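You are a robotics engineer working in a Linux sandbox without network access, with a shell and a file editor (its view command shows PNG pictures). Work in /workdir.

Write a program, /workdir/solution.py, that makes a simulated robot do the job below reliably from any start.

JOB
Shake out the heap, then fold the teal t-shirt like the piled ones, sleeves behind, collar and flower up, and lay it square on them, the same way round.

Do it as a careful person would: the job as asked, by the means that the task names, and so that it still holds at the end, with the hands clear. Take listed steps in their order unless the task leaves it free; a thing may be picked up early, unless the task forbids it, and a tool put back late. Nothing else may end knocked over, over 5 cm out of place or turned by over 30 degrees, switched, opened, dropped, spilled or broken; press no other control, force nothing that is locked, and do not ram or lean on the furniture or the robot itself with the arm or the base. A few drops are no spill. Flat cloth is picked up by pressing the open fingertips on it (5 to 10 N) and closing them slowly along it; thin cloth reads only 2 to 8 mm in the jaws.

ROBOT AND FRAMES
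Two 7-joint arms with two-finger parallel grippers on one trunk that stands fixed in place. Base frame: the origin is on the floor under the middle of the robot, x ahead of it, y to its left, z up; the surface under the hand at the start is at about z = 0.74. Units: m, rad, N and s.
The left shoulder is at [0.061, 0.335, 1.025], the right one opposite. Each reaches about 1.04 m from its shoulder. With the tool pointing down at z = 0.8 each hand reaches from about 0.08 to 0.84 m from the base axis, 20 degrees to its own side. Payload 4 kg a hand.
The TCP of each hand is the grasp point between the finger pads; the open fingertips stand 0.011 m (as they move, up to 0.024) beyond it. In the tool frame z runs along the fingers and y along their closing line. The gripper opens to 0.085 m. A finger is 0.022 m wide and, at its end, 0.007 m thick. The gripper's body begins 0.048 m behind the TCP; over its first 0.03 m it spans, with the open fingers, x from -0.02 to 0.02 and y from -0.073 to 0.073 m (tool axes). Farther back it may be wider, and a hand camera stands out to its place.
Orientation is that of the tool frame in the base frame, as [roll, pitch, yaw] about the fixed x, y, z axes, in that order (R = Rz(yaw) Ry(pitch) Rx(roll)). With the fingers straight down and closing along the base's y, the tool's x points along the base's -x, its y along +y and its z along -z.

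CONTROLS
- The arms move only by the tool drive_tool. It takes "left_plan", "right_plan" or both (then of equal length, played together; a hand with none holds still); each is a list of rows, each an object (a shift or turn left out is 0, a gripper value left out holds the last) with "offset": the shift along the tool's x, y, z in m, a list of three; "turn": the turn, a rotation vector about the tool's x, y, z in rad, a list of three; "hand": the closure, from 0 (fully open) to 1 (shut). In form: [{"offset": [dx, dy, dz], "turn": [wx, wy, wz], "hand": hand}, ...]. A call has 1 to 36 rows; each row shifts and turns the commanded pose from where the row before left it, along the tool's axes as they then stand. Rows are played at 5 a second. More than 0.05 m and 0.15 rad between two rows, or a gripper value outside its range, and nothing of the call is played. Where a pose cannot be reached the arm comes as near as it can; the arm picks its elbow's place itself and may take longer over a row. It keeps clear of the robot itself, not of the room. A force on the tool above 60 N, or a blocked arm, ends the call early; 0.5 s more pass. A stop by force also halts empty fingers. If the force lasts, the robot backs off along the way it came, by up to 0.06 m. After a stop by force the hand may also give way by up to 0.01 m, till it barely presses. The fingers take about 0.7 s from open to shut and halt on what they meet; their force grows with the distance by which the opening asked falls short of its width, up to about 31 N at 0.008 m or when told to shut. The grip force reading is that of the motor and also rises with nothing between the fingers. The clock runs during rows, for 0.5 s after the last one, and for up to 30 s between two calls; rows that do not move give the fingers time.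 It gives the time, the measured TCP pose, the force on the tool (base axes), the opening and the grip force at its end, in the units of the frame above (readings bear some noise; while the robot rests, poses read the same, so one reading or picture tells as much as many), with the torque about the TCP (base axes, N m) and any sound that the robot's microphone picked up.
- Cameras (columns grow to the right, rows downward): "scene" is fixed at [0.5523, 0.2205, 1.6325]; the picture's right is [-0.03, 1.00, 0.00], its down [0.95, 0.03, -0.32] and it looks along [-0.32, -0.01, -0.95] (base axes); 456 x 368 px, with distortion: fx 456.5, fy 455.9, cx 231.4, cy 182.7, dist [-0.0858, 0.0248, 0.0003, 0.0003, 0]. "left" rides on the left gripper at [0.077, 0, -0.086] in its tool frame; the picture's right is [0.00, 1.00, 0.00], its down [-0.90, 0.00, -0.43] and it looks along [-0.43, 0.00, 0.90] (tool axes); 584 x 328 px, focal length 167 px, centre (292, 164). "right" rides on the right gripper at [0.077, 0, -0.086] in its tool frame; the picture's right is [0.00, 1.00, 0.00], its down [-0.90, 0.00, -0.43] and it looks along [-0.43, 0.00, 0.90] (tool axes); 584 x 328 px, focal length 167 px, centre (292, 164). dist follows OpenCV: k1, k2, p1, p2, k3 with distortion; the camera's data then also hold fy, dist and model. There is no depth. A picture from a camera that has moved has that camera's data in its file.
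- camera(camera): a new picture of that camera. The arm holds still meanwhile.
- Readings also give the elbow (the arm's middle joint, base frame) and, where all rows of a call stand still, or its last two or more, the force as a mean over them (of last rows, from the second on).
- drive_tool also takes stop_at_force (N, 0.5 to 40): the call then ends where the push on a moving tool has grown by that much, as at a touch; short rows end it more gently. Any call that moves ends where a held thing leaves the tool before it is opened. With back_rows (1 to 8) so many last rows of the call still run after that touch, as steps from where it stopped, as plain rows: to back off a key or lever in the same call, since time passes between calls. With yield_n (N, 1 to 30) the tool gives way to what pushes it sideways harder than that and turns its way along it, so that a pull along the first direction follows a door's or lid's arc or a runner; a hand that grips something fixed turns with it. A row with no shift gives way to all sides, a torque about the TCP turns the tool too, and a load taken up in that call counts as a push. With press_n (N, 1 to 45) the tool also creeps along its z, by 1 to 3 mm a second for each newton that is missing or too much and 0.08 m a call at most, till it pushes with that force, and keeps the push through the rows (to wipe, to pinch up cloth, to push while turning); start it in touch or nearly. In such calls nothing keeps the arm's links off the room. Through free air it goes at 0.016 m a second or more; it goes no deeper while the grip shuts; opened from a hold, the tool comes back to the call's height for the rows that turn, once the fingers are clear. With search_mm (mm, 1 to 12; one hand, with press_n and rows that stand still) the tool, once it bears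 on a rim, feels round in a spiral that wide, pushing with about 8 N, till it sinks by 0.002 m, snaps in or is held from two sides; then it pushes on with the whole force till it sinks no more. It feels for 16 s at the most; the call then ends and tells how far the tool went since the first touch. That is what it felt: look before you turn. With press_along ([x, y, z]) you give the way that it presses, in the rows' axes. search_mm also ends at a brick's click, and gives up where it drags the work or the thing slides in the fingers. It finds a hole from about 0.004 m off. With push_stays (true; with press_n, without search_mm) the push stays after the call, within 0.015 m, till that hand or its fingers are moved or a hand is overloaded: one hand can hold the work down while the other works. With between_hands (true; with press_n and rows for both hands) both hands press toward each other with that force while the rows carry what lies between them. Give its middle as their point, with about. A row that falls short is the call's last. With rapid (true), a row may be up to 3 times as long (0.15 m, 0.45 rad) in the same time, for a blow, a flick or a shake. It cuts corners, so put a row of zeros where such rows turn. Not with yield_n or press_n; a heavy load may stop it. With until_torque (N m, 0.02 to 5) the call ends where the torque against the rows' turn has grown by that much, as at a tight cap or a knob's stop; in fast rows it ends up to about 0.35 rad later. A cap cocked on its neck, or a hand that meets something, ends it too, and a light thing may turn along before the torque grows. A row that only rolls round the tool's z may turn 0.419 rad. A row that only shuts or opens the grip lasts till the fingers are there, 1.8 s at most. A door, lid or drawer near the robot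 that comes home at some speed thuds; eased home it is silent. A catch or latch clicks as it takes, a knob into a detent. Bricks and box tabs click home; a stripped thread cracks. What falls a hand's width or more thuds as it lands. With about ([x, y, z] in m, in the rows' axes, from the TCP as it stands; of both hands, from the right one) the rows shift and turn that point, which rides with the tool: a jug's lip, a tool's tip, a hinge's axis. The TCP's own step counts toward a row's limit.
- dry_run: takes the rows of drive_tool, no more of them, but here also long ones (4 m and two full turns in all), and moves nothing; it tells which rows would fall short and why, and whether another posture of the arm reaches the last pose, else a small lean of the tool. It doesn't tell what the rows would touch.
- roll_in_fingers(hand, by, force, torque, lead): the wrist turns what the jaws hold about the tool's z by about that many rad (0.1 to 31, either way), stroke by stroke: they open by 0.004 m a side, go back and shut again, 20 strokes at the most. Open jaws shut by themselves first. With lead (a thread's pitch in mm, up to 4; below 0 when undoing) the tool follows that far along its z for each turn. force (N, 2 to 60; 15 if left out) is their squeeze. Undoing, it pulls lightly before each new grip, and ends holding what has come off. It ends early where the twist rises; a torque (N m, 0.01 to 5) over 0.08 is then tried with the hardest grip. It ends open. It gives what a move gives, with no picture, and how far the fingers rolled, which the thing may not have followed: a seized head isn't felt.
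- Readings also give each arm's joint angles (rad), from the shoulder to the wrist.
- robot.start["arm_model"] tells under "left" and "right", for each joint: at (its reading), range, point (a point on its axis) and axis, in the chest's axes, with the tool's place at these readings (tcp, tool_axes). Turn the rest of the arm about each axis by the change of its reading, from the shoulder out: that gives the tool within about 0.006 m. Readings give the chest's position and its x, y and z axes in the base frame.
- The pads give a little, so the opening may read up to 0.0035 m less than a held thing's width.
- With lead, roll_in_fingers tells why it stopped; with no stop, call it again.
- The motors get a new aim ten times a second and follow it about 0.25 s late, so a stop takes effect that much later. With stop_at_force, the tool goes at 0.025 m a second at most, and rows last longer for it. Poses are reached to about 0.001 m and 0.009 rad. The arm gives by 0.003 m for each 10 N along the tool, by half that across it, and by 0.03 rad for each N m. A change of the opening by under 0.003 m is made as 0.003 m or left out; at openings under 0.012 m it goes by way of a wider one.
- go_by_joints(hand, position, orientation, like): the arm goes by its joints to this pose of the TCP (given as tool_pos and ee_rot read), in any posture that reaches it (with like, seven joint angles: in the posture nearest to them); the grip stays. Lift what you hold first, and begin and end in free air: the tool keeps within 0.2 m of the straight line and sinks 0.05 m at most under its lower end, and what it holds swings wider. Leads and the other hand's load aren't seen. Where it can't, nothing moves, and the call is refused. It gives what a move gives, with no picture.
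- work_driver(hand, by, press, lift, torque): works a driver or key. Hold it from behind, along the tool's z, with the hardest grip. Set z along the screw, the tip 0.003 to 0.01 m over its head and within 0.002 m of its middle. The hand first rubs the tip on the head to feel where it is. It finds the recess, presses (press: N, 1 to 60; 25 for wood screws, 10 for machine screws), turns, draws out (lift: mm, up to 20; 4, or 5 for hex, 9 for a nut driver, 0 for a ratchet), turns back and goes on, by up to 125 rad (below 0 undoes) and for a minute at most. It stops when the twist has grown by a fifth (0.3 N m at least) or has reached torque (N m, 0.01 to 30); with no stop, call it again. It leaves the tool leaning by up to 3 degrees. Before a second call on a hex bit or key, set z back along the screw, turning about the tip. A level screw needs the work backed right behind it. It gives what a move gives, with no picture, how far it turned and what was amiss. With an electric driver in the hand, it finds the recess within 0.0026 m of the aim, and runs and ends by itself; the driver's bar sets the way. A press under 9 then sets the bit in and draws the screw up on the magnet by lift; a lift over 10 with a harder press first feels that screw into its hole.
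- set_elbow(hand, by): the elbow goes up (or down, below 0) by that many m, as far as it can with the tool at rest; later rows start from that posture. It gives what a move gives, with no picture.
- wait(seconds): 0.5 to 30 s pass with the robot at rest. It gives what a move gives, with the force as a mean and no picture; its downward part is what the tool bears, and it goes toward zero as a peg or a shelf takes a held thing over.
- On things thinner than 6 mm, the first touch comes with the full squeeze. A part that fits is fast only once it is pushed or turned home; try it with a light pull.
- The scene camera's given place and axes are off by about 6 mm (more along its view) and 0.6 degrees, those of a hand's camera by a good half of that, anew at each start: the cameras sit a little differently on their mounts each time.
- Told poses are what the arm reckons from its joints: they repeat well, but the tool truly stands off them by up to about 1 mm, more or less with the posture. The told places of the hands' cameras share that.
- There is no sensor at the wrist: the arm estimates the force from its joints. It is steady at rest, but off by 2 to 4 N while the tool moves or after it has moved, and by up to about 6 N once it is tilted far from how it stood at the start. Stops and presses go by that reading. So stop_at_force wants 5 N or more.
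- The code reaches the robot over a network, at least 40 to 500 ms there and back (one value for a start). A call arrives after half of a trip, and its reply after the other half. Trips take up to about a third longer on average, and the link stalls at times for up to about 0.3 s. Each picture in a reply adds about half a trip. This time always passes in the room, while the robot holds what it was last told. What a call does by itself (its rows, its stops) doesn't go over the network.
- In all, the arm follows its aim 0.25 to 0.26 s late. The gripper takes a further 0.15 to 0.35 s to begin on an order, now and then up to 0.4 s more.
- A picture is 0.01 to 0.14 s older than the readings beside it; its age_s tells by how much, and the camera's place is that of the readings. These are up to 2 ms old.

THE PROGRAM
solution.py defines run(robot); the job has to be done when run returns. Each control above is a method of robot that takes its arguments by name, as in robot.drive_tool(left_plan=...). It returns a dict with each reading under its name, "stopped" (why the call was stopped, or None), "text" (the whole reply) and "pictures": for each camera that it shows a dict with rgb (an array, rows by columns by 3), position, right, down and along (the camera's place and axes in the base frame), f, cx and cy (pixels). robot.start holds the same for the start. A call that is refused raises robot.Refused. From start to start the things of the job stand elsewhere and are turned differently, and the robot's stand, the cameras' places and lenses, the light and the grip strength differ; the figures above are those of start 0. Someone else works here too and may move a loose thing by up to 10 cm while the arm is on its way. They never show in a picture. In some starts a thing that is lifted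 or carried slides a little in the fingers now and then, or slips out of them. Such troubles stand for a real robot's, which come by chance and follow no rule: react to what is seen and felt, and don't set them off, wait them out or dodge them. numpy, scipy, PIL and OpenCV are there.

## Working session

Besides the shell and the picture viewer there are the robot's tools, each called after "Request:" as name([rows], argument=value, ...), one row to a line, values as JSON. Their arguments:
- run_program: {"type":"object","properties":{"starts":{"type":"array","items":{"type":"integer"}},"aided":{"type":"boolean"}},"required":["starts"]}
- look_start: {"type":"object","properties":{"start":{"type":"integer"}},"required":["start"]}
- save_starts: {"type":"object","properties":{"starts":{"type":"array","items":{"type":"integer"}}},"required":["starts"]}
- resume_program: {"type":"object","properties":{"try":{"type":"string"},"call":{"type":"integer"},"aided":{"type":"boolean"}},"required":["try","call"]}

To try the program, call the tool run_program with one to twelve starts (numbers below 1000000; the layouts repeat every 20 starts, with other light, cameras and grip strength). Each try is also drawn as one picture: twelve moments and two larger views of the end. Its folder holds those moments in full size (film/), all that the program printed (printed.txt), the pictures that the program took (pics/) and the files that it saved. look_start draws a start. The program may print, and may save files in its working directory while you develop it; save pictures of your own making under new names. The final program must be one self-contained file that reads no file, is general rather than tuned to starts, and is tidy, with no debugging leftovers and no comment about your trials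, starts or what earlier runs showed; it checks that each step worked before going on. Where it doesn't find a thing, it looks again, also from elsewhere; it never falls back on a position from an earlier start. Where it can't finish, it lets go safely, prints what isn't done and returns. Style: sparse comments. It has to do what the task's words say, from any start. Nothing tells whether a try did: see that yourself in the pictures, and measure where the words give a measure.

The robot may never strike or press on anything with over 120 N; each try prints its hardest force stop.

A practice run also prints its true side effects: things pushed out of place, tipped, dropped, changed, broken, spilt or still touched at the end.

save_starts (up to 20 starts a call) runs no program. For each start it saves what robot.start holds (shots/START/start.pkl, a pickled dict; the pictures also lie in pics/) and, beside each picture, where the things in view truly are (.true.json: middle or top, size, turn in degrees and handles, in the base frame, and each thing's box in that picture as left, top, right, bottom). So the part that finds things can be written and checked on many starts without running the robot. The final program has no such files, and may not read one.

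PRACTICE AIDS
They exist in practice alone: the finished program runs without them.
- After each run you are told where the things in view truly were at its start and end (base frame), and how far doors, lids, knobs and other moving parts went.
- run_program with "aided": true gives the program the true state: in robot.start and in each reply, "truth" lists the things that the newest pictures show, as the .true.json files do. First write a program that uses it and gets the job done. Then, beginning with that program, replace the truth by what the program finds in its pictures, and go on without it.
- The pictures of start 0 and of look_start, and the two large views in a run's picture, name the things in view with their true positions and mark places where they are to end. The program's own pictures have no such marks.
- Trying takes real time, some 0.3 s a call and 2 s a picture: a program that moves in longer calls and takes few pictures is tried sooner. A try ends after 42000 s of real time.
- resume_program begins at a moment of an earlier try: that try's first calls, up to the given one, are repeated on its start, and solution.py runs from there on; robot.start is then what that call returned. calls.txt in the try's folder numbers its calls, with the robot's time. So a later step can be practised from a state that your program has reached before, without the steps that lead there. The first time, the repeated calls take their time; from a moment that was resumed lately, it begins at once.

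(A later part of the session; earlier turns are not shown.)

View /tmp/a.png

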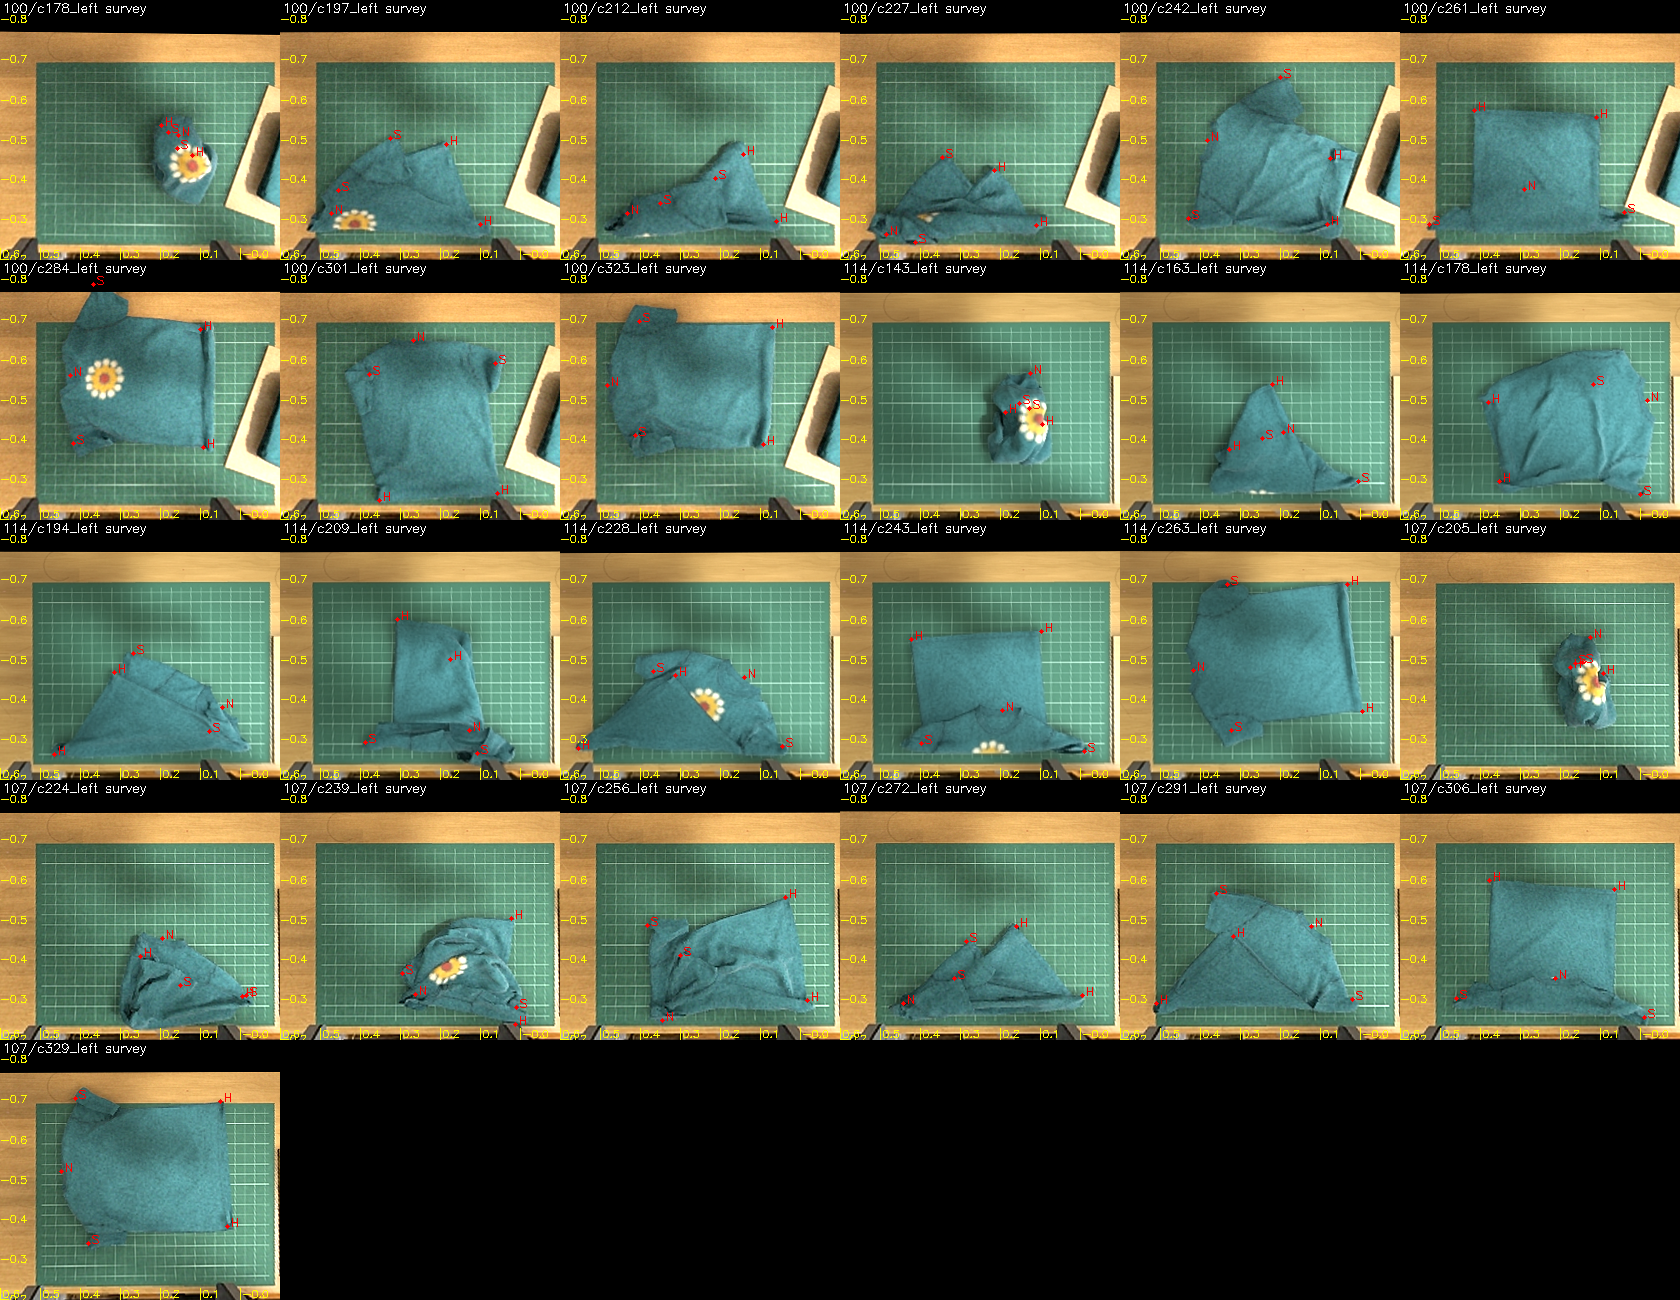

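```bash
cd /workdir/dev; cat main.py
```

```text
"""Shakes out a heaped t-shirt, folds it like the piled ones and lays it on the pile.

The shirt is hung from one tip, then from pairs of corners, until its hem shows. By the hem it is
laid face down; sides and hem are folded onto its back, and it is turned over onto the pile.
"""
from collections import namedtuple

import cv2
import numpy as np
from scipy import ndimage
from scipy.spatial.transform import Rotation as Rot

TABLE = 0.74
HANDS = ("left", "right")
SIDE = {"left": 1, "right": -1}
SHOULDER = {hand: np.array([0.06, 0.333 * side, 1.025]) for hand, side in SIDE.items()}
UPPER_ARM, FOREARM, WRIST = 0.421, 0.314, 0.31
NEAREST, REACH = 0.25, 0.712
FINGERTIP = 0.0243
FULL_OPENING = 0.0852
LEFT_LIMIT = 0.53
BODY_WIDTH, BODY_LENGTH = 0.32, 0.43
FLOWER_FOOT = 0.238
CELL = 0.002
MAP_CORNER = np.array([1.0, 0.68])
MAP_SHAPE = (400, 620)

Pose = namedtuple("Pose", "p facing lean")
Grip = namedtuple("Grip", "xy facing lean")

REST = {"left": Pose(np.array([0.465, 0.29, 1.165]), 0.0, np.array([-0.1, 0.0])),
        "right": Pose(np.array([0.43, -0.08, 1.04]), -0.05, np.array([-0.05, -0.05]))}
POSTURE = {"left": [0.15, 0.15, 0.05, 1.35, 0.0, 1.55], "right": [0.6, 0.35, 0.0, 1.5, 0.0, 1.15]}


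class Setback(Exception):
    """A step did not work; the shirt has to be looked at anew."""


# Geometry

def norm(v):
    return float(np.linalg.norm(v))


def unit(v):
    return np.asarray(v, float) / max(norm(v), 1e-9)


def heading(v):
    return float(np.arctan2(v[1], v[0]))


def toward(angle):
    return np.array([np.cos(angle), np.sin(angle)])


def wrap(angle, period=2 * np.pi):
    return (angle + period / 2) % period - period / 2


def above(xy, height):
    return np.array([xy[0], xy[1], TABLE + height])


class Frame:
    """Axes on the table: the first runs along `angle`, the second to its left."""

    def __init__(self, origin, angle):
        self.origin, self.angle = np.asarray(origin, float), angle
        self.along, self.across = toward(angle), toward(angle + np.pi / 2)

    def local(self, xy):
        return (xy - self.origin) @ self.along, (xy - self.origin) @ self.across

    def world(self, s, t):
        return self.origin + s * self.along + t * self.across


# Pictures

MAP_XY = (MAP_CORNER - CELL * np.moveaxis(np.indices(MAP_SHAPE), 0, -1)).astype(np.float32)


def to_cell(xy):
    return tuple(np.round((MAP_CORNER - xy) / CELL).astype(int))


def disc(radius):
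    size = 2 * int(radius / CELL) + 1
    return cv2.getStructuringElement(cv2.MORPH_ELLIPSE, (size, size))


def project(pic, points):
    d = np.asarray(points, np.float32) - np.asarray(pic["position"], np.float32)
    x, y, z = (d @ np.asarray(pic[k], np.float32) for k in ("right", "down", "along"))
    ahead = z > 1e-3
    x, y = x / np.maximum(z, 1e-3), y / np.maximum(z, 1e-3)
    if pic.get("dist") is not None:
        k1, k2, p1, p2, k3 = (float(k) for k in pic["dist"])
        r2 = np.minimum(x * x + y * y, 1.0)
        gain = 1 + r2 * (k1 + r2 * (k2 + r2 * k3))
        x, y = (x * gain + 2 * p1 * x * y + p2 * (r2 + 2 * x * x),
                y * gain + 2 * p2 * x * y + p1 * (r2 + 2 * y * y))
    u, v = pic["f"] * x + pic["cx"], pic.get("fy", pic["f"]) * y + pic["cy"]
    return np.where(ahead, u, -1e4).astype(np.float32), np.where(ahead, v, -1e4).astype(np.float32)


def to_map(pic, mask, height):
    """A mask of the picture as seen from straight above, if it lies at this height."""
    u, v = project(pic, np.dstack([MAP_XY, np.full(MAP_SHAPE, TABLE + height, np.float32)]))
    return cv2.remap(mask.astype(np.float32), u, v, cv2.INTER_LINEAR) > 0.5


def chroma(pic):
    light = np.log(cv2.GaussianBlur(pic["rgb"].astype(np.float32), (0, 0), 1.0) + 4)
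    return light[..., 2] - light[..., 1], light[..., 1] - light[..., 0]


def mat_colour(pic):
    """The green mat is the colour reference of each camera."""
    blue, green = chroma(pic)
    mat = (green > 0.22) & (pic["rgb"][..., 1] > 50)
    return float(np.percentile(blue[mat], 35)), float(np.median(green[mat]))


def teal(pic, mat):
    blue, green = chroma(pic)
    mask = ((blue - mat[0] > 0.09) & (green - mat[1] > -0.13)).astype(np.uint8)
    return cv2.morphologyEx(mask, cv2.MORPH_OPEN, np.ones((3, 3), np.uint8))


def white(pic, mat):
    blue, green = chroma(pic)
    mask = ((blue - mat[0] > 0.0) & (green - mat[1] < -0.22)).astype(np.uint8)
    return cv2.morphologyEx(mask, cv2.MORPH_OPEN, np.ones((2, 2), np.uint8), anchor=(0, 0))


def blobs(mask, least_area):
    mask = cv2.morphologyEx(mask.astype(np.uint8), cv2.MORPH_CLOSE, np.ones((3, 3), np.uint8))
    count, labels, stats, _ = cv2.connectedComponentsWithStats(mask)
    areas = stats[:, cv2.CC_STAT_AREA] * CELL ** 2
    return [labels == i for i in sorted(range(1, count), key=lambda i: -areas[i]) if areas[i] >= least_area]


class Patch:
    """A piece of teal cloth on the map."""

    def __init__(self, teal_cells, white_cells=None):
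        self.teal, self.white = teal_cells, white_cells
        self.mask = ndimage.binary_fill_holes(teal_cells)
        self.xy = MAP_XY[self.mask].astype(float)
        self.middle = self.xy.mean(0)

    def inward(self, tip):
        return unit(self.xy[np.linalg.norm(self.xy - tip, axis=1) < 0.05].mean(0) - tip)

    def extreme(self, score):
        return self.xy[score > score.max() - 0.003].mean(0)

    def tips(self):
        """What stands out of the bulk, the farthest first."""
        core = cv2.morphologyEx(self.mask.astype(np.uint8), cv2.MORPH_OPEN, disc(0.05))
        out = cv2.distanceTransform(1 - core, cv2.DIST_L2, 5)[self.mask] * CELL
        if not core.any():
            out = np.linalg.norm(self.xy - self.middle, axis=1)
        found = []
        while len(found) < 4 and out.max() >= 0:
            found.append(self.xy[out.argmax()])
            out[np.linalg.norm(self.xy - found[-1], axis=1) < 0.07] = -1
        return found


class Pile(Frame):
    """The top shirt of the pile; its first axis points to the collar."""

    def __init__(self, patch, flower, height):
        best = None
        for angle in heading(patch.middle - flower) + np.radians(np.arange(-35, 35, 0.5)):
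            s, t = Frame(patch.middle, angle).local(patch.xy[::3])
            low = s < np.percentile(s, 75)
            slack = np.ptp(t) * (np.percentile(s, 75) - s.min()) - 3 * CELL ** 2 * low.sum()
            if best is None or slack < best[0]:
                best = slack, angle
        frame = Frame(patch.middle, best[1])
        s, t = frame.local(patch.xy)
        super().__init__(frame.world((s.min() + s.max()) / 2, (t.min() + t.max()) / 2), best[1])
        self.length, self.width, self.height, self.flower = np.ptp(s) + 0.006, np.ptp(t) + 0.003, height, flower

    def corners(self, margin=0.0):
        return np.array([self.world(i * (self.length / 2 + margin), j * (self.width / 2 + margin))
                         for i in (-1, 1) for j in (-1, 1)])

    def near(self, xy, margin):
        s, t = self.local(xy)
        return abs(s) < self.length / 2 + margin and abs(t) < self.width / 2 + margin

    def blank(self, pic, mask):
        u, v = project(pic, [above(xy, z) for xy in self.corners(0.019) for z in (0.0, self.height)])
        if u.min() > -5e3:
            cv2.fillConvexPoly(mask, cv2.convexHull(np.c_[u, v].astype(np.int32)), 0)
        return mask


def flowered(cells):
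    """Flat, squarish teal things with a whole flower on them, each with the flower's place."""
    found = []
    for blob in blobs(cells, 0.012):
        patch = Patch(blob)
        holes = blobs(patch.mask & ~patch.teal, 0.004)
        size = cv2.minAreaRect(patch.xy.astype(np.float32))[1]
        if holes and 0.82 * size[0] * size[1] < len(patch.xy) * CELL ** 2 < 0.085:
            found.append((patch, MAP_XY[holes[0]].mean(0).astype(float)))
    return found


class Body(Frame):
    """Cloth with a square end, such as the hem; the first axis runs from that end up its middle."""

    def __init__(self, patch, angles, depth=0.16):
        xy = patch.xy[::3]

        def fit(angle):
            s, t = Frame((0, 0), angle).local(xy)
            hem = np.partition(s, 150)[150] - 150 * 3 * CELL ** 2 / BODY_WIDTH
            zone = (s < hem + depth)
            low, high = np.percentile(t[zone], [5, 95])
            low, high = low - (high - low) / 18, high + (high - low) / 18
            inside = (zone & (s > hem) & (t > low) & (t < high)).sum()
            return inside / (zone.sum() + depth * (high - low) / (3 * CELL ** 2) - inside), angle, hem, low, high

        coarse = max(fit(angle) for angle in angles)[1]
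        self.match, angle, hem, low, high = max(fit(coarse + d) for d in np.radians(np.arange(-3, 3.1, 0.5)))
        self.patch, self.width = patch, high - low
        self.set_axes(Frame((0, 0), angle).world(hem, (low + high) / 2), angle)
        if self.length > 0.15:
            last = min(0.22, self.length - 0.05) if self.width > 0.22 else self.length - 0.07
            slope, offset = (self.side_line(1, last) + self.side_line(-1, last)) / 2
            self.set_axes(self.world(0, offset), angle + slope)

    def set_axes(self, origin, angle):
        super().__init__(origin, angle)
        self.s, self.t = self.local(self.patch.xy)
        self.length = np.max(self.s, initial=0.0, where=np.abs(self.t) < 0.08)

    def side_at(self, s, side):
        return side * np.max(side * self.t, initial=0.0, where=np.abs(self.s - s) < 0.008)

    def side_line(self, side, last):
        stations = np.arange(0.04, last, 0.01)
        return np.polyfit(stations, [self.side_at(s, side) for s in stations], 1)

    def widths(self, last):
        return np.array([self.side_at(s, 1) - self.side_at(s, -1) for s in np.arange(0.03, last, 0.01)])

    def bulge(self):
        return np.ptp(self.t) - np.median(self.widths(self.length - 0.04))

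    def hem_at(self, t):
        return np.min(self.s, initial=0.1, where=np.abs(self.t - t) < 0.008)

    def corner(self, side):
        return self.patch.extreme(np.where(self.s < 0.12, side * self.t - self.s, -1.0))

    def shows_hem(self):
        return self.match > 0.945 and 0.9 < self.width / BODY_WIDTH < 1.07

    def face_up(self, collar_on_top=False):
        """With the collar end flapped back on top, petals on that fold are those of a face-down shirt."""
        s, t = self.local(MAP_XY[self.patch.white])
        petals = s[(np.abs(t) < 0.07) & (s > 0.17) & (s < self.length + 0.004)]
        log("petals", len(petals), petals.min() if len(petals) else 0, petals.max() if len(petals) else 0, self.length, collar_on_top)
        if not collar_on_top or self.length > 0.38:
            return len(petals) > 100
        if (petals > self.length - 0.02).sum() < 8:
            return True
        return self.length > 0.31 and petals.min() < FLOWER_FOOT + 0.015


# Arms

def lean_turn(lean):
    return Rot.from_rotvec([-lean[1], lean[0], 0.0])


def tool_axes(pose):
    """Fingers down, camera on the side `facing`, the wrist leaning by the vector `lean`."""
    return (lean_turn(pose.lean) * Rot.from_euler("z", pose.facing)).as_matrix() @ np.diag([1.0, -1.0, -1.0])


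def azimuth(hand, xy):
    return heading(np.asarray(xy)[:2] - SHOULDER[hand][:2])


def tool_up(lean):
    return np.append(np.sin(norm(lean)) * unit(lean), np.cos(norm(lean)))


def stance(hand, p, lean):
    """The wrist's distance from the shoulder, and how far the tool bends down from the forearm."""
    way = p + WRIST * tool_up(lean) - SHOULDER[hand]
    span = norm(way)
    cosine = (FOREARM ** 2 + span ** 2 - UPPER_ARM ** 2) / (2 * FOREARM * span)
    slope = np.arcsin(way[2] / span) - np.arccos(np.clip(cosine, -1, 1))
    return span, slope + np.pi / 2 + np.dot(lean, unit(way[:2]))


def too_far(hand, p, lean, reach=REACH, most_bend=1.95):
    span, bend = stance(hand, p, lean)
    return span > reach or bend > most_bend


def too_near(hand, p, lean):
    span, bend = stance(hand, p, lean)
    return span < NEAREST or bend < 0.12


def by_wall(p, lean):
    """Whether the wrist comes near the wall or, higher up, its peg rail."""
    wrist = p + WRIST * tool_up(lean)
    return wrist[1] > 0.45 + 1.2 * max(0.0, 1.17 - wrist[2])


def reachable(hand, pose, *limits):
    """The pose, leaning as little more as the arm needs to get there."""
    lean, nudge = np.asarray(pose.lean, float), 0.02 * toward(azimuth(hand, pose.p))
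    while too_far(hand, pose.p, lean, *limits) and norm(lean - nudge) < 1.6:
        lean = lean - nudge
    while too_near(hand, pose.p, lean) and norm(lean + nudge) < 1.6:
        lean = lean + nudge
    while by_wall(pose.p, lean) and lean[1] > -0.8:
        lean = lean - (0.0, 0.01)
    return pose._replace(lean=lean)


def easy_lean(hand, p):
    return reachable(hand, Pose(p, 0.0, np.zeros(2)), 0.69 if p[2] > TABLE + 0.15 else REACH, 1.8).lean


def easy_facing(hand, xy, angle):
    """Of the two equal ways to set the jaws, the one nearer the middle of the wrist's range."""
    return azimuth(hand, xy) + wrap(angle - azimuth(hand, xy), np.pi)


def plan_grip(hand, xy, facing, lean=(0.0, 0.0)):
    """The grip nearest the wished one that the arm reaches with both fingertips on the table."""
    if xy[1] > LEFT_LIMIT + 0.03:
        raise Setback("the cloth lies too near the wall")
    wished = float(np.dot(lean, toward(facing)))
    options = [(abs(tilt - wished) + abs(swing), facing + swing, tilt)
               for swing in np.arange(-15, 16) * 0.1 for tilt in wished + np.arange(-16, 17) * 0.05]
    for _, angle, tilt in sorted(options):
        if not any(test(hand, above(xy, FINGERTIP), tilt * toward(angle)) for test in (too_far, too_near)):
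            return Grip(np.asarray(xy, float), angle, tilt * toward(angle))
    raise Setback(f"the {hand} hand cannot reach the cloth")


def line_angle(left, right):
    """Heading from the right hand to the left, which never points to the right."""
    return np.pi / 2 + wrap(heading(left - right) - np.pi / 2)


def between(start, end, part, paired):
    if part == 0:
        return start
    poses = {hand: Pose(*(a + (b - a) * part for a, b in zip(start[hand], end[hand]))) for hand in start}
    if paired and len(poses) == 2:
        ends = [(line_angle(at["left"].p, at["right"].p), norm((at["left"].p - at["right"].p)[:2])) for at in (start, end)]
        angle, span = (a + (b - a) * part for a, b in zip(*ends))
        middle = (poses["left"].p + poses["right"].p)[:2] / 2
        for hand, side in SIDE.items():
            poses[hand].p[:2] = middle + side * span / 2 * toward(angle)
    return {hand: reachable(hand, pose) for hand, pose in poses.items()}


class Arms:
    def __init__(self, robot):
        self.robot, self.state, self.pose = robot, robot.start, {}
        for hand in HANDS:
            self.read_pose(hand)

    def read_pose(self, hand):
        p = np.array(self.state[hand + "_tool_pos"], float)
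        axes = Rot.from_euler("xyz", self.state[hand + "_ee_rot"]).as_matrix()
        lean = unit(-axes[:2, 2]) * np.arccos(np.clip(-axes[2, 2], -1, 1))
< truncated lines 387-705 >
...self.pile.corners()[:, 1].max() + 0.105, 0.02)

    def shake_out(self):
        """The left hand shakes the shirt by one tip and lays it out; the right takes the far end."""
        arms = self.arms
        tips = [tip for tip in self.patch.tips() if 0.02 < tip[1] < LEFT_LIMIT]
        if not tips and self.patch.middle[1] < 0.25:
            self.fetch(self.patch.extreme(-np.linalg.norm(self.patch.xy - self.patch.middle, axis=1)), 0.0)
            return
        tips = tips or [self.patch.extreme(-self.patch.xy[:, 1])]
        trailed = [tip for tip in tips if self.held_edge and self.held_edge.local(tip)[0] > 0.08]
        tip = trailed[0] if trailed else tips[self.shakes % len(tips)]
        arms.move({"right": dict(p=np.array([0.40, -0.2, 1.04]))})
        grip = self.pinch({"left": self.tip_grip("left", tip)}, 0.056)["left"]
        self.shakes += 1
        start, end = np.array([0.43, self.free_side() + 0.04]), np.array([0.69, 0.49])
        way = unit(end - start)
        shakes = [{"left": dict(p=above(start + (0.05, 0.08) + 0.065 * sign * way, 0.57), step=0.14)}
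                  for sign in (1, -1, 1, -1)]
        self.carry({"left": dict(p=above(grip.xy, 0.25))},
                   {"left": dict(p=above(start + (0.05, 0.08), 0.57), facing=heading(way))}, *shakes,
                   {"left": dict(p=above(start, 0.52))}, hands=["left"])
        self.carry({"left": dict(p=above(start + 0.25 * way, 0.24)), "right": dict(facing=heading(way))},
                   {"left": dict(p=above(end, 0.12), step=0.06),
                    "right": dict(p=above(start + 0.08 * way, 0.29), lean=-0.3 * way, opening=0.056)}, hands=["left"])
        pic, mask = self.look("right")
        found = blobs(to_map(pic, self.pile.blank(pic, mask), 0.006), 0.004)
        if not found:
            raise Setback("the shirt's far end was not found")
        self.patch = Patch(found[0])
        tip = self.patch.extreme(np.linalg.norm(self.patch.xy - end, axis=1) * (self.patch.xy @ way < end @ way))
        self.pinch({"right": self.tip_grip("right", tip)}, 0.056)
        self.spread()

    def spread(self):
        """Stretches and shakes what both hands hold, and draws it out on the table toward the robot."""
        hold, middle = Hold(self.arms), self.arms.line()[0]
        hold.span -= 0.02
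        spot = np.array([0.60, 0.19])
        self.carry(hold.at(middle, 0.2), hold.at(spot, 0.44, np.pi / 2))
        self.stretch(hold, spot, 0.44)
        y = min(self.free_side() - 0.02 + hold.span / 2, LEFT_LIMIT - hold.span / 2)
        aloft = min(y, 0.45 - hold.span / 2)
        flick = [hold.at(np.array([x, aloft]), z, step=0.12) for x, z in ((0.66, 0.47), (0.56, 0.44), (0.70, 0.42))]
        self.carry(*flick, hold.at(np.array([0.70, (aloft + y) / 2]), 0.34, step=0.06),
                   hold.at(np.array([0.42, y]), 0.07, step=0.06), hold.at(np.array([0.30, y]), 0.035, step=0.04))
        self.held_edge = Frame(self.arms.line()[0], 0.0)
        self.let_go(0.05)

    def next_corners(self):
        """Takes the corner that trailed farthest, and the end of the held edge opposite it."""
        patch, frame = self.patch, self.held_edge
        s, t = frame.local(patch.xy)
        deep = patch.extreme(np.where(s > 0.6 * s.max(), s + 0.3 * np.abs(t), 0.0))
        side = -np.sign(frame.local(deep)[1])
        end = patch.extreme(side * t - 0.3 * s)
        tips = (end, deep) if side > 0 else (deep, end)
        self.pinch({hand: self.tip_grip(hand, tip) for hand, tip in zip(HANDS, tips)}, 0.056)
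        self.spread()

    def lay_by_hem(self, body, face_up):
        """Hangs the shirt from its hem and lays it face down, the hem toward the pile."""
        spots = []
        for side in (1, -1):
            t = body.local(body.corner(side))[1] - side * 0.024
            spots.append(body.world(body.hem_at(t) + INSET, t))
        first_is_left = abs(wrap(heading(spots[0] - spots[1]) - 1.1)) < np.pi / 2
        spots = dict(zip(HANDS, spots if first_is_left else spots[::-1]))
        left_far = first_is_left == face_up
        angle = 0.1 if left_far else np.pi
        log("hem", "face up" if face_up else "face down", "left far" if left_far else "left near")
        if abs(line_angle(spots["left"], spots["right"]) - angle) > 2.3:
            self.pinch(line_grips(spots, spots, np.pi / 2))
            self.spread()
            return
        hem = self.free_side() + 0.02 * face_up
        frame = Frame((0.53, hem if left_far else max(hem, 0.09)), np.pi / 2 + wrap(angle, np.pi))
        ends = {hand: frame.origin + side * 0.13 * toward(angle) for hand, side in SIDE.items()}
        self.pinch(line_grips(spots, ends, angle))
        hold, middle = Hold(self.arms), self.arms.line()[0]
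        spot = np.array([0.53, 0.22])
        self.carry(hold.at(middle + 0.06 * body.along, 0.14), hold.at(spot, 0.47, np.clip(np.pi / 2, hold.angle - 0.4, hold.angle + 0.4)))
        self.stretch(hold, spot, 0.47)
        run = min(0.47, (LEFT_LIMIT - 0.02 if left_far else 0.455) - frame.origin[1])
        self.carry(hold.at(frame.world(run, 0), 0.44, angle, rows=11))
        legs = [hold.at(frame.world(s, 0), z, step=step)
                for s, z, step in ((run - 0.02, 0.38, 0.05), (0.07, 0.06, 0.06), (INSET, 0.031, 0.03))]
        for hand, way in legs[-1].items():
            way["lean"] = plan_grip(hand, way["p"][:2], way["facing"]).lean
        if not left_far:
            for leg, aside in zip(legs, (0.0, 0.25, 0.25)):
                leg["left"]["lean"] = np.array([-0.12, aside])
        self.carry(*legs)
        self.held_edge = frame
        if face_up:
            self.smooth_hem(-frame.along)
        self.let_go()

    def smooth_hem(self, way):
        """Opens the jaws and strokes out the lip that their pinch has left on the hem."""
        def low(distance, **more):
            leg = {}
            for hand, pose in self.arms.pose.items():
                x, y, z = np.abs(tool_axes(pose)[2])
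                height = 0.023 * z + 0.023 * y + 0.011 * x + SWEEP
                leg[hand] = dict(p=above(pose.p[:2] + distance * way, height), lean=pose.lean, **more)
            return leg

        self.arms.move(low(0.0), low(0.0, opening=0.036), low(0.05, step=0.017))

    def lies_ready(self, body, lays):
        least = 0.955 if lays < 3 else 0.92
        log("ready?", body.length, body.widths(0.22).min(), np.ptp(body.widths(0.22)))
        return (body.length > least * BODY_LENGTH and body.widths(0.22).min() > (least - 0.02) * BODY_WIDTH
                and abs(wrap(body.angle - np.pi / 2)) < 0.3 and 0.45 < body.world(0.2, 0)[0] < 0.57
                and body.origin[1] > self.free_side() - 0.05)

    def flatten(self):
        """Lays the shirt out time and again, until it lies flat and face down with its hem toward the pile."""
        pairs = lays = 0
        while self.arms.state["time_s"] < PATIENCE:
            body = Body(self.survey(), np.radians(np.arange(0, 360, 3)))
            log("body", body.match, body.width, body.length, np.degrees(body.angle), body.origin)
            if self.shakes and body.shows_hem() and lays < 6:
                face_up = body.face_up(self.held_edge is not None and self.held_edge.local(body.origin)[0] > 0.15)
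                if not face_up and self.lies_ready(body, lays):
                    return body
                lays += 1
                self.lay_by_hem(body, face_up)
            elif self.held_edge is not None and not lays and pairs < 3:
                pairs += 1
                self.next_corners()
            else:
                pairs = lays = 0
                self.shake_out()
        raise Setback("the shirt could not be laid flat")

    # Folding

    def fold_over(self, grips, shifts, roll, rise=0.33):
        """Carries each grip by its shift in a flat arc, tipping the wrist the same way."""
        start = {hand: self.arms.pose[hand] for hand in grips}
        legs = []
        for angle in np.linspace(0, np.pi, 9)[1:]:
            part = (1 - np.cos(angle)) / 2
            legs.append({hand: dict(p=above(pose.p[:2] + part * shifts[hand], FINGERTIP + 0.018 * angle / np.pi
                                            + rise * norm(shifts[hand]) * np.sin(angle)),
                                    lean=pose.lean + roll * unit(shifts[hand]) * angle / np.pi, step=0.04)
                         for hand, pose in start.items()})
        self.carry(*legs, turn=0.14, paired=False)
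        self.let_go(0.03)

    def fold_side(self, body, side, line, short):
        """Folds sleeve and side over a line, given as slope and offset beside the body's axis."""
        sleeve = body.local(body.patch.extreme(np.where(body.s > 0.2, side * body.t + 0.2 * body.s, -1.0)))
        hem = body.hem_at(body.side_at(0.04, side) - side * 0.025) + 0.022
        places = {"left": (sleeve[0], sleeve[1] - side * 0.026), "right": (hem, body.side_at(hem, side) - side * INSET)}
        grips, shifts = {}, {}
        for hand, (s, t) in places.items():
            xy = body.world(s, t)
            grips[hand] = plan_grip(hand, xy, easy_facing(hand, xy, body.angle))
            shifts[hand] = (2 * (np.polyval(line, s) - t) + side * short[hand]) * body.across
        log("side", side, places, shifts)
        self.fold_over(self.pinch(grips), shifts, ROLL)

    def end_grips(self, body, end_spots, end_angle):
        """Grips across the square end of a face-down strip, the left hand on the far side."""
        offset = max(body.width / 2 - 0.022, 0.063)
        spots = {hand: body.world(body.hem_at(-side * offset) + INSET, -side * offset) for hand, side in SIDE.items()}
        return line_grips(spots, end_spots or spots, end_angle, 0.22)

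    def folded(self, body):
        body = Body(self.survey(0.012), body.angle + np.radians(np.arange(-9, 10, 3)))
        log("folded", body.match, body.width, body.length, np.degrees(body.angle), body.origin, body.widths(body.length - 0.02)[::3])
        return body

    def fold(self, body):
        """The strip is made a little narrow, as its flaps loosen when the packet hangs."""
        pile = self.pile
        strip = np.array([0.02, pile.width - NARROW])
        self.fold_side(body, -1, -strip / 2, SHORT[0])
        whole, body = body, self.folded(body)
        self.expect(abs(2 * body.width - whole.width - np.polyval(strip, 0.08)) < 0.04, "the first side is folded badly")
        self.fold_side(body, 1, body.side_line(-1, body.length - 0.07) + strip, SHORT[1])
        body = self.folded(body)
        widths = body.widths(body.length - 0.06) - pile.width
        self.expect(-0.035 < widths.min() and -0.02 < widths.max() < 0.018, "the sides are folded badly")
        shift = (2 * (body.length - pile.length - INSET) - HEM_SHORT) * body.along
        self.fold_over(self.pinch(self.end_grips(body, None, body.angle - np.pi / 2), layers=2),
                       {hand: shift for hand in HANDS}, 0.0)
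        packet = self.folded(body)
        self.expect(abs(packet.length - pile.length) < 0.018 and np.ptp(packet.t) < pile.width + 0.025,
                    "the hem is folded badly")
        return packet

    def place(self, packet):
        """Hangs the packet from its fold and lays it on the pile, turning it over, the collar first."""
        if not self.measure_pile(self.pile.origin, self.pile.height):
            self.find_pile()
        self.rest()
        pile = self.pile
        angle = pile.angle + np.pi / 2
        ends = {hand: pile.world(0, side * 0.07) for hand, side in SIDE.items()}
        self.pinch(self.end_grips(packet, ends, angle), PLACE_JAWS, layers=4)
        hold, middle = Hold(self.arms, 0.22), self.arms.line()[0]
        top = pile.height + packet.length + 0.05
        over, start = middle + 0.45 * packet.length * packet.along, pile.world(pile.length / 2 + 0.045, 0)
        self.over_pile = True
        self.carry(hold.at(middle + 0.03 * packet.along, 0.08, step=0.03), hold.at(over, top, step=0.045),
                   hold.at(start, top, angle, step=0.045), turn=0.14)
        end = DROP[0] - packet.length / 2
        self.carry(hold.at(pile.world(pile.length / 2 + 0.028, -0.004), top - 0.05, step=0.03),
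                   hold.at(pile.world(end + 0.04, -0.004), pile.height + DROP[1] + 0.018, step=0.04),
                   hold.at(pile.world(end, -0.004), pile.height + DROP[1], step=0.02))
        self.let_go()
        self.arms.move({"left": dict(p=self.arms.pose["left"].p + (0, 0.08, 0.1)),
                        "right": dict(p=self.arms.pose["right"].p + (0, -0.05, 0.1))},
                       {"left": dict(p=REST["left"].p, lean=REST["left"].lean)})

    def check_pile(self):
        pile = self.pile
        top = self.look_over(pile.origin, pile.height + 0.022)
        if top is None:
            raise Setback("the shirt does not lie flower up on the pile")
        s, t = pile.local(top[1].xy)
        beyond = max(np.abs(s).max() - pile.length / 2, np.abs(t).max() - pile.width / 2)
        excess = max(np.ptp(s) - pile.length, np.ptp(t) - pile.width)
        along, aside = np.subtract(pile.local(top[2]), pile.local(pile.flower))
        body = Body(top[1], [pile.angle])
        log("placed", s.min(), s.max(), t.min(), t.max(), "beyond", beyond, "excess", excess, along, aside, "bulge", body.bulge(), np.degrees(body.angle - pile.angle))
        self.expect(beyond < 0.022 and excess < 0.023 and body.bulge() < 0.017 and abs(along) < 0.04 and abs(aside) < 0.022,
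                    "the shirt lies askew on the pile")

    def take_back(self):
        """Unless the shirt lies on the mat, it has stayed on the pile."""
        try:
            on_mat = len(self.survey().xy) * CELL ** 2 > 0.02
        except Setback:
            on_mat = False
        if not on_mat:
            self.fetch(self.pile.origin, self.pile.height)
        self.over_pile = False

    def attempt(self):
        if self.pile is None:
            self.get_ready()
            self.find_pile()
        if self.over_pile:
            self.take_back()
        self.place(self.fold(self.flatten()))
        self.check_pile()

    def run(self):
        """Gives None when the job is done, else what went wrong last."""
        trouble = None
        for _ in range(12):
            if self.arms.state["time_s"] > PATIENCE:
                break
            try:
                if trouble:
                    self.put_down()
                self.attempt()
                trouble = None
                break
            except Setback as setback:
                trouble = setback
                log("setback", setback)
        try:
            if trouble:
                self.put_down()
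            self.rest()
        except Setback as setback:
            trouble = trouble or setback
        return trouble


def run(robot):
    trouble = Job(robot).run()
    if trouble:
        print("Not done: the shirt is not folded and laid on the pile;", trouble)
```

```bash
cd /workdir/dev; cat dbg.py; cat build.py; cat v5.py; cat v1.py; ls /workdir/runs
```

```text
import json, time, sys, traceback
class Enough(Exception): pass
class Spy:
    """Development wrapper: logs every call to log.txt."""
    def __init__(self, robot):
        self._r = robot; self.start = robot.start; self.Refused = robot.Refused
        self._n = 0; self._t0 = time.time(); self._f = open("log.txt", "a", buffering=1); self.truth = None; self.t = 0
        self._truth(robot.start)
    def note(self, *a):
        def fmt(x):
            if isinstance(x, dict): return "{" + ", ".join(f"{k}: {fmt(v)}" for k, v in x.items()) + "}"
            if isinstance(x, (np.ndarray, float, np.floating, tuple)): return str(np.round(np.asarray(x, float), 3).tolist())
            return str(x)
        self._f.write("# " + " ".join(fmt(x) for x in a) + "\n")
    def _truth(self, r):
        for t in r.get("truth", []) or []:
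            if t["name"] == "teal t-shirt": self.truth = t; return t
    def __getattr__(self, name):
        def call(**kw):
            if time.time() - self._t0 > OPT.get("real", 1e9): raise Enough()
            f = sys._getframe(1); names = []
            while f and len(names) < 11: names.append(f.f_code.co_name); f = f.f_back
            tag = "/".join([n for n in names if n not in ("call", "_run_code", "_run_module_as_main", "rest", "play", "move", "look", "carry", "run", "main_run", "<dictcomp>", "<module>", "flatten", "attempt", "flower_near", "<listcomp>", "<genexpr>")][:3][::-1])
            r = getattr(self._r, name)(**kw); self._n += 1; self.t = r.get("time_s") or self.t
            s = f"{self._n} t={self.t} rt={time.time()-self._t0:.0f} [{tag}] {name} "
            if name == "camera":
                cam = kw["camera"]; pic = r["pictures"][cam]; fn = f"c{self._n:03d}_{cam}"
                cv2.imwrite(fn + ".png", np.ascontiguousarray(pic["rgb"][:, :, ::-1]))
                meta = {k: (v.tolist() if hasattr(v, "tolist") else v) for k, v in pic.items() if k != "rgb"}
                t = self._truth(r); meta["truth"] = r.get("truth"); meta["tag"] = tag
                meta["hands"] = self.__dict__.get("_hands")
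                json.dump(meta, open(fn + ".json", "w"))
                s += cam
                if t: s += f" own={t['own_corners']} neck={t.get('neck')} open={t['lies_open']} top={t['top_z']}"
            else:
                s += " ".join(f"{k}={len(v) if k.endswith('plan') else v}" for k, v in kw.items() if k not in ("like", "position", "orientation"))
                if r.get("stopped"): s += " STOP " + r["stopped"][:110]
                extra = [l for l in r["text"].split("\n") if l and not l.startswith(("time_s", "left_", "right_", "left joints", "right joints", "chest", "stopped"))]
                if extra: s += " || " + " | ".join(extra)[:400]
                if "left_tool_pos" in r:
                    self._hands = {h: [r[h + "_tool_pos"], r[h + "_ee_rot"], r[h + "_gripper_width"]] for h in HANDS}
                    for h in HANDS:
                        if h + "_plan" in kw or kw.get("hand") == h:
                            want = JOB[0].arms.pose[h] if JOB else None
                            err = ""
                            if want is not None and name == "drive_tool":
                                da = Rot.from_matrix(tool_axes(want).T @ Rot.from_euler("xyz", r[h + "_ee_rot"]).as_matrix()).magnitude()
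                                err = f" err={np.round(1000*(r[h+'_tool_pos']-want.p)).astype(int).tolist()},{da:.2f}"
                            s += f"\n      {h[0]} p={np.round(r[h+'_tool_pos'],3).tolist()}{err} F={r[h+'_force']} w={r[h+'_gripper_width']} g={r[h+'_gripper_force']} q={np.round(r[h+'_joint angles'],1).tolist()} e={np.round(r[h+'_elbow'],2).tolist()}"
            self._f.write(s + "\n")
            if name == "drive_tool" and not OPT.get("blind"):
                held = [h for h in HANDS if 0.001 < r[h + "_gripper_width"] < 0.025]
                if held and "shake_out" not in tag and "stretch" not in tag:
                    cams = held if "pinch" in tag else ["scene"] + held[-1:]
                    if any(k in tag for k in ("spread", "next_corners")): cams = ["scene"] if "pinch" not in tag else []
                    for cam in cams: self.camera(camera=cam)
            return r
        return call
SPY, JOB, OPT = [], [], {}
ROLL, LAYER, CHECK = 0.7, 0.002, True
SWEEP, NARROW, PLACE_JAWS, DROP = 0.004, 0.014, 0.046, (0.025, 0.062)
SHORT, HEM_SHORT = ({"left": 0.032, "right": 0.022}, {"left": 0.018, "right": 0.018}), 0.04
CLOSING = [(-0.004, 1), (-0.004, 0.5), (-0.0026, 0.5), (-0.0026, 0), (0.001, 0)]
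def log(*a): SPY[0].note(*a)
def run(robot):
    spy = Spy(robot); SPY[:] = [spy]
    key = tuple(np.round(list(robot.start["left_tool_pos"]) + list(robot.start["right_tool_pos"]), 3).tolist())
    OPT.clear(); OPT.update(VARIANTS.get("all", {})); OPT.update(VARIANTS.get(STARTS.get(key), {}))
    globals().update({k: v for k, v in OPT.items() if k.isupper()})
    log("options", STARTS.get(key), str(OPT))
    job = Job(spy); JOB[:] = [job]
    try:
        trouble = OPT.get("main", Job.run)(job)
        log("END", trouble); print("end:", trouble)
    except Setback as e:
        log("NOT DONE", e); print("Not done:", e)
        job.put_down(); job.survey()
    except Enough:
        log("ENOUGH"); print("time cap")
    except Exception:
        log(traceback.format_exc()); print(traceback.format_exc()[-400:])
import sys, pickle, glob, numpy as np
# build.py variants.py out
starts={}
for f in glob.glob('/workdir/shots/*/start.pkl'):
    s=pickle.load(open(f,'rb')); starts[tuple(np.round(s['left_tool_pos']+s['right_tool_pos'],3).tolist())]=int(f.split('/')[-2])
src=open('/workdir/dev/main.py').read()+open('/workdir/dev/dbg.py').read()+f"STARTS = {starts}\n"+open(sys.argv[1]).read()
open(sys.argv[2] if len(sys.argv)>2 else '/workdir/solution.py','w').write(src)
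print(len(starts),'starts known')
VARIANTS = {"all": dict(real=13000), 100: dict(), 101: dict(DROP=(0.031, 0.075)), 103: dict(DROP=(0.021, 0.054)),
            107: dict(PLACE_JAWS=0.052), 114: dict(DROP=(0.031, 0.075), PLACE_JAWS=0.052), 119: dict()}
def flat_main(job):
    job.shakes = 1
    t = job.run()
    job.take_back(); job.survey()
    return t
VARIANTS = {"all": {"main": flat_main, "PATIENCE": 50}}
002_start1
003_start0
004_start0
004_start1
004_start14
004_start19
004_start2
004_start3
004_start4
004_start5
004_start6
004_start7
004_start8
004_start9
005_start0
005_start1
005_start2
005_start3
005_start7
005_start9
006_start0
006_start1
006_start2
007_start3
007_start5
007_start7
008_start0
008_start1
008_start3
008_start6
008_start7
008_start9
009_start12
009_start13
009_start2
009_start4
009_start5
009_start8
011_start110
011_start111
011_start115
011_start116
011_start117
011_start118
013_start100
013_start101
013_start103
013_start107
013_start114
013_start119
```

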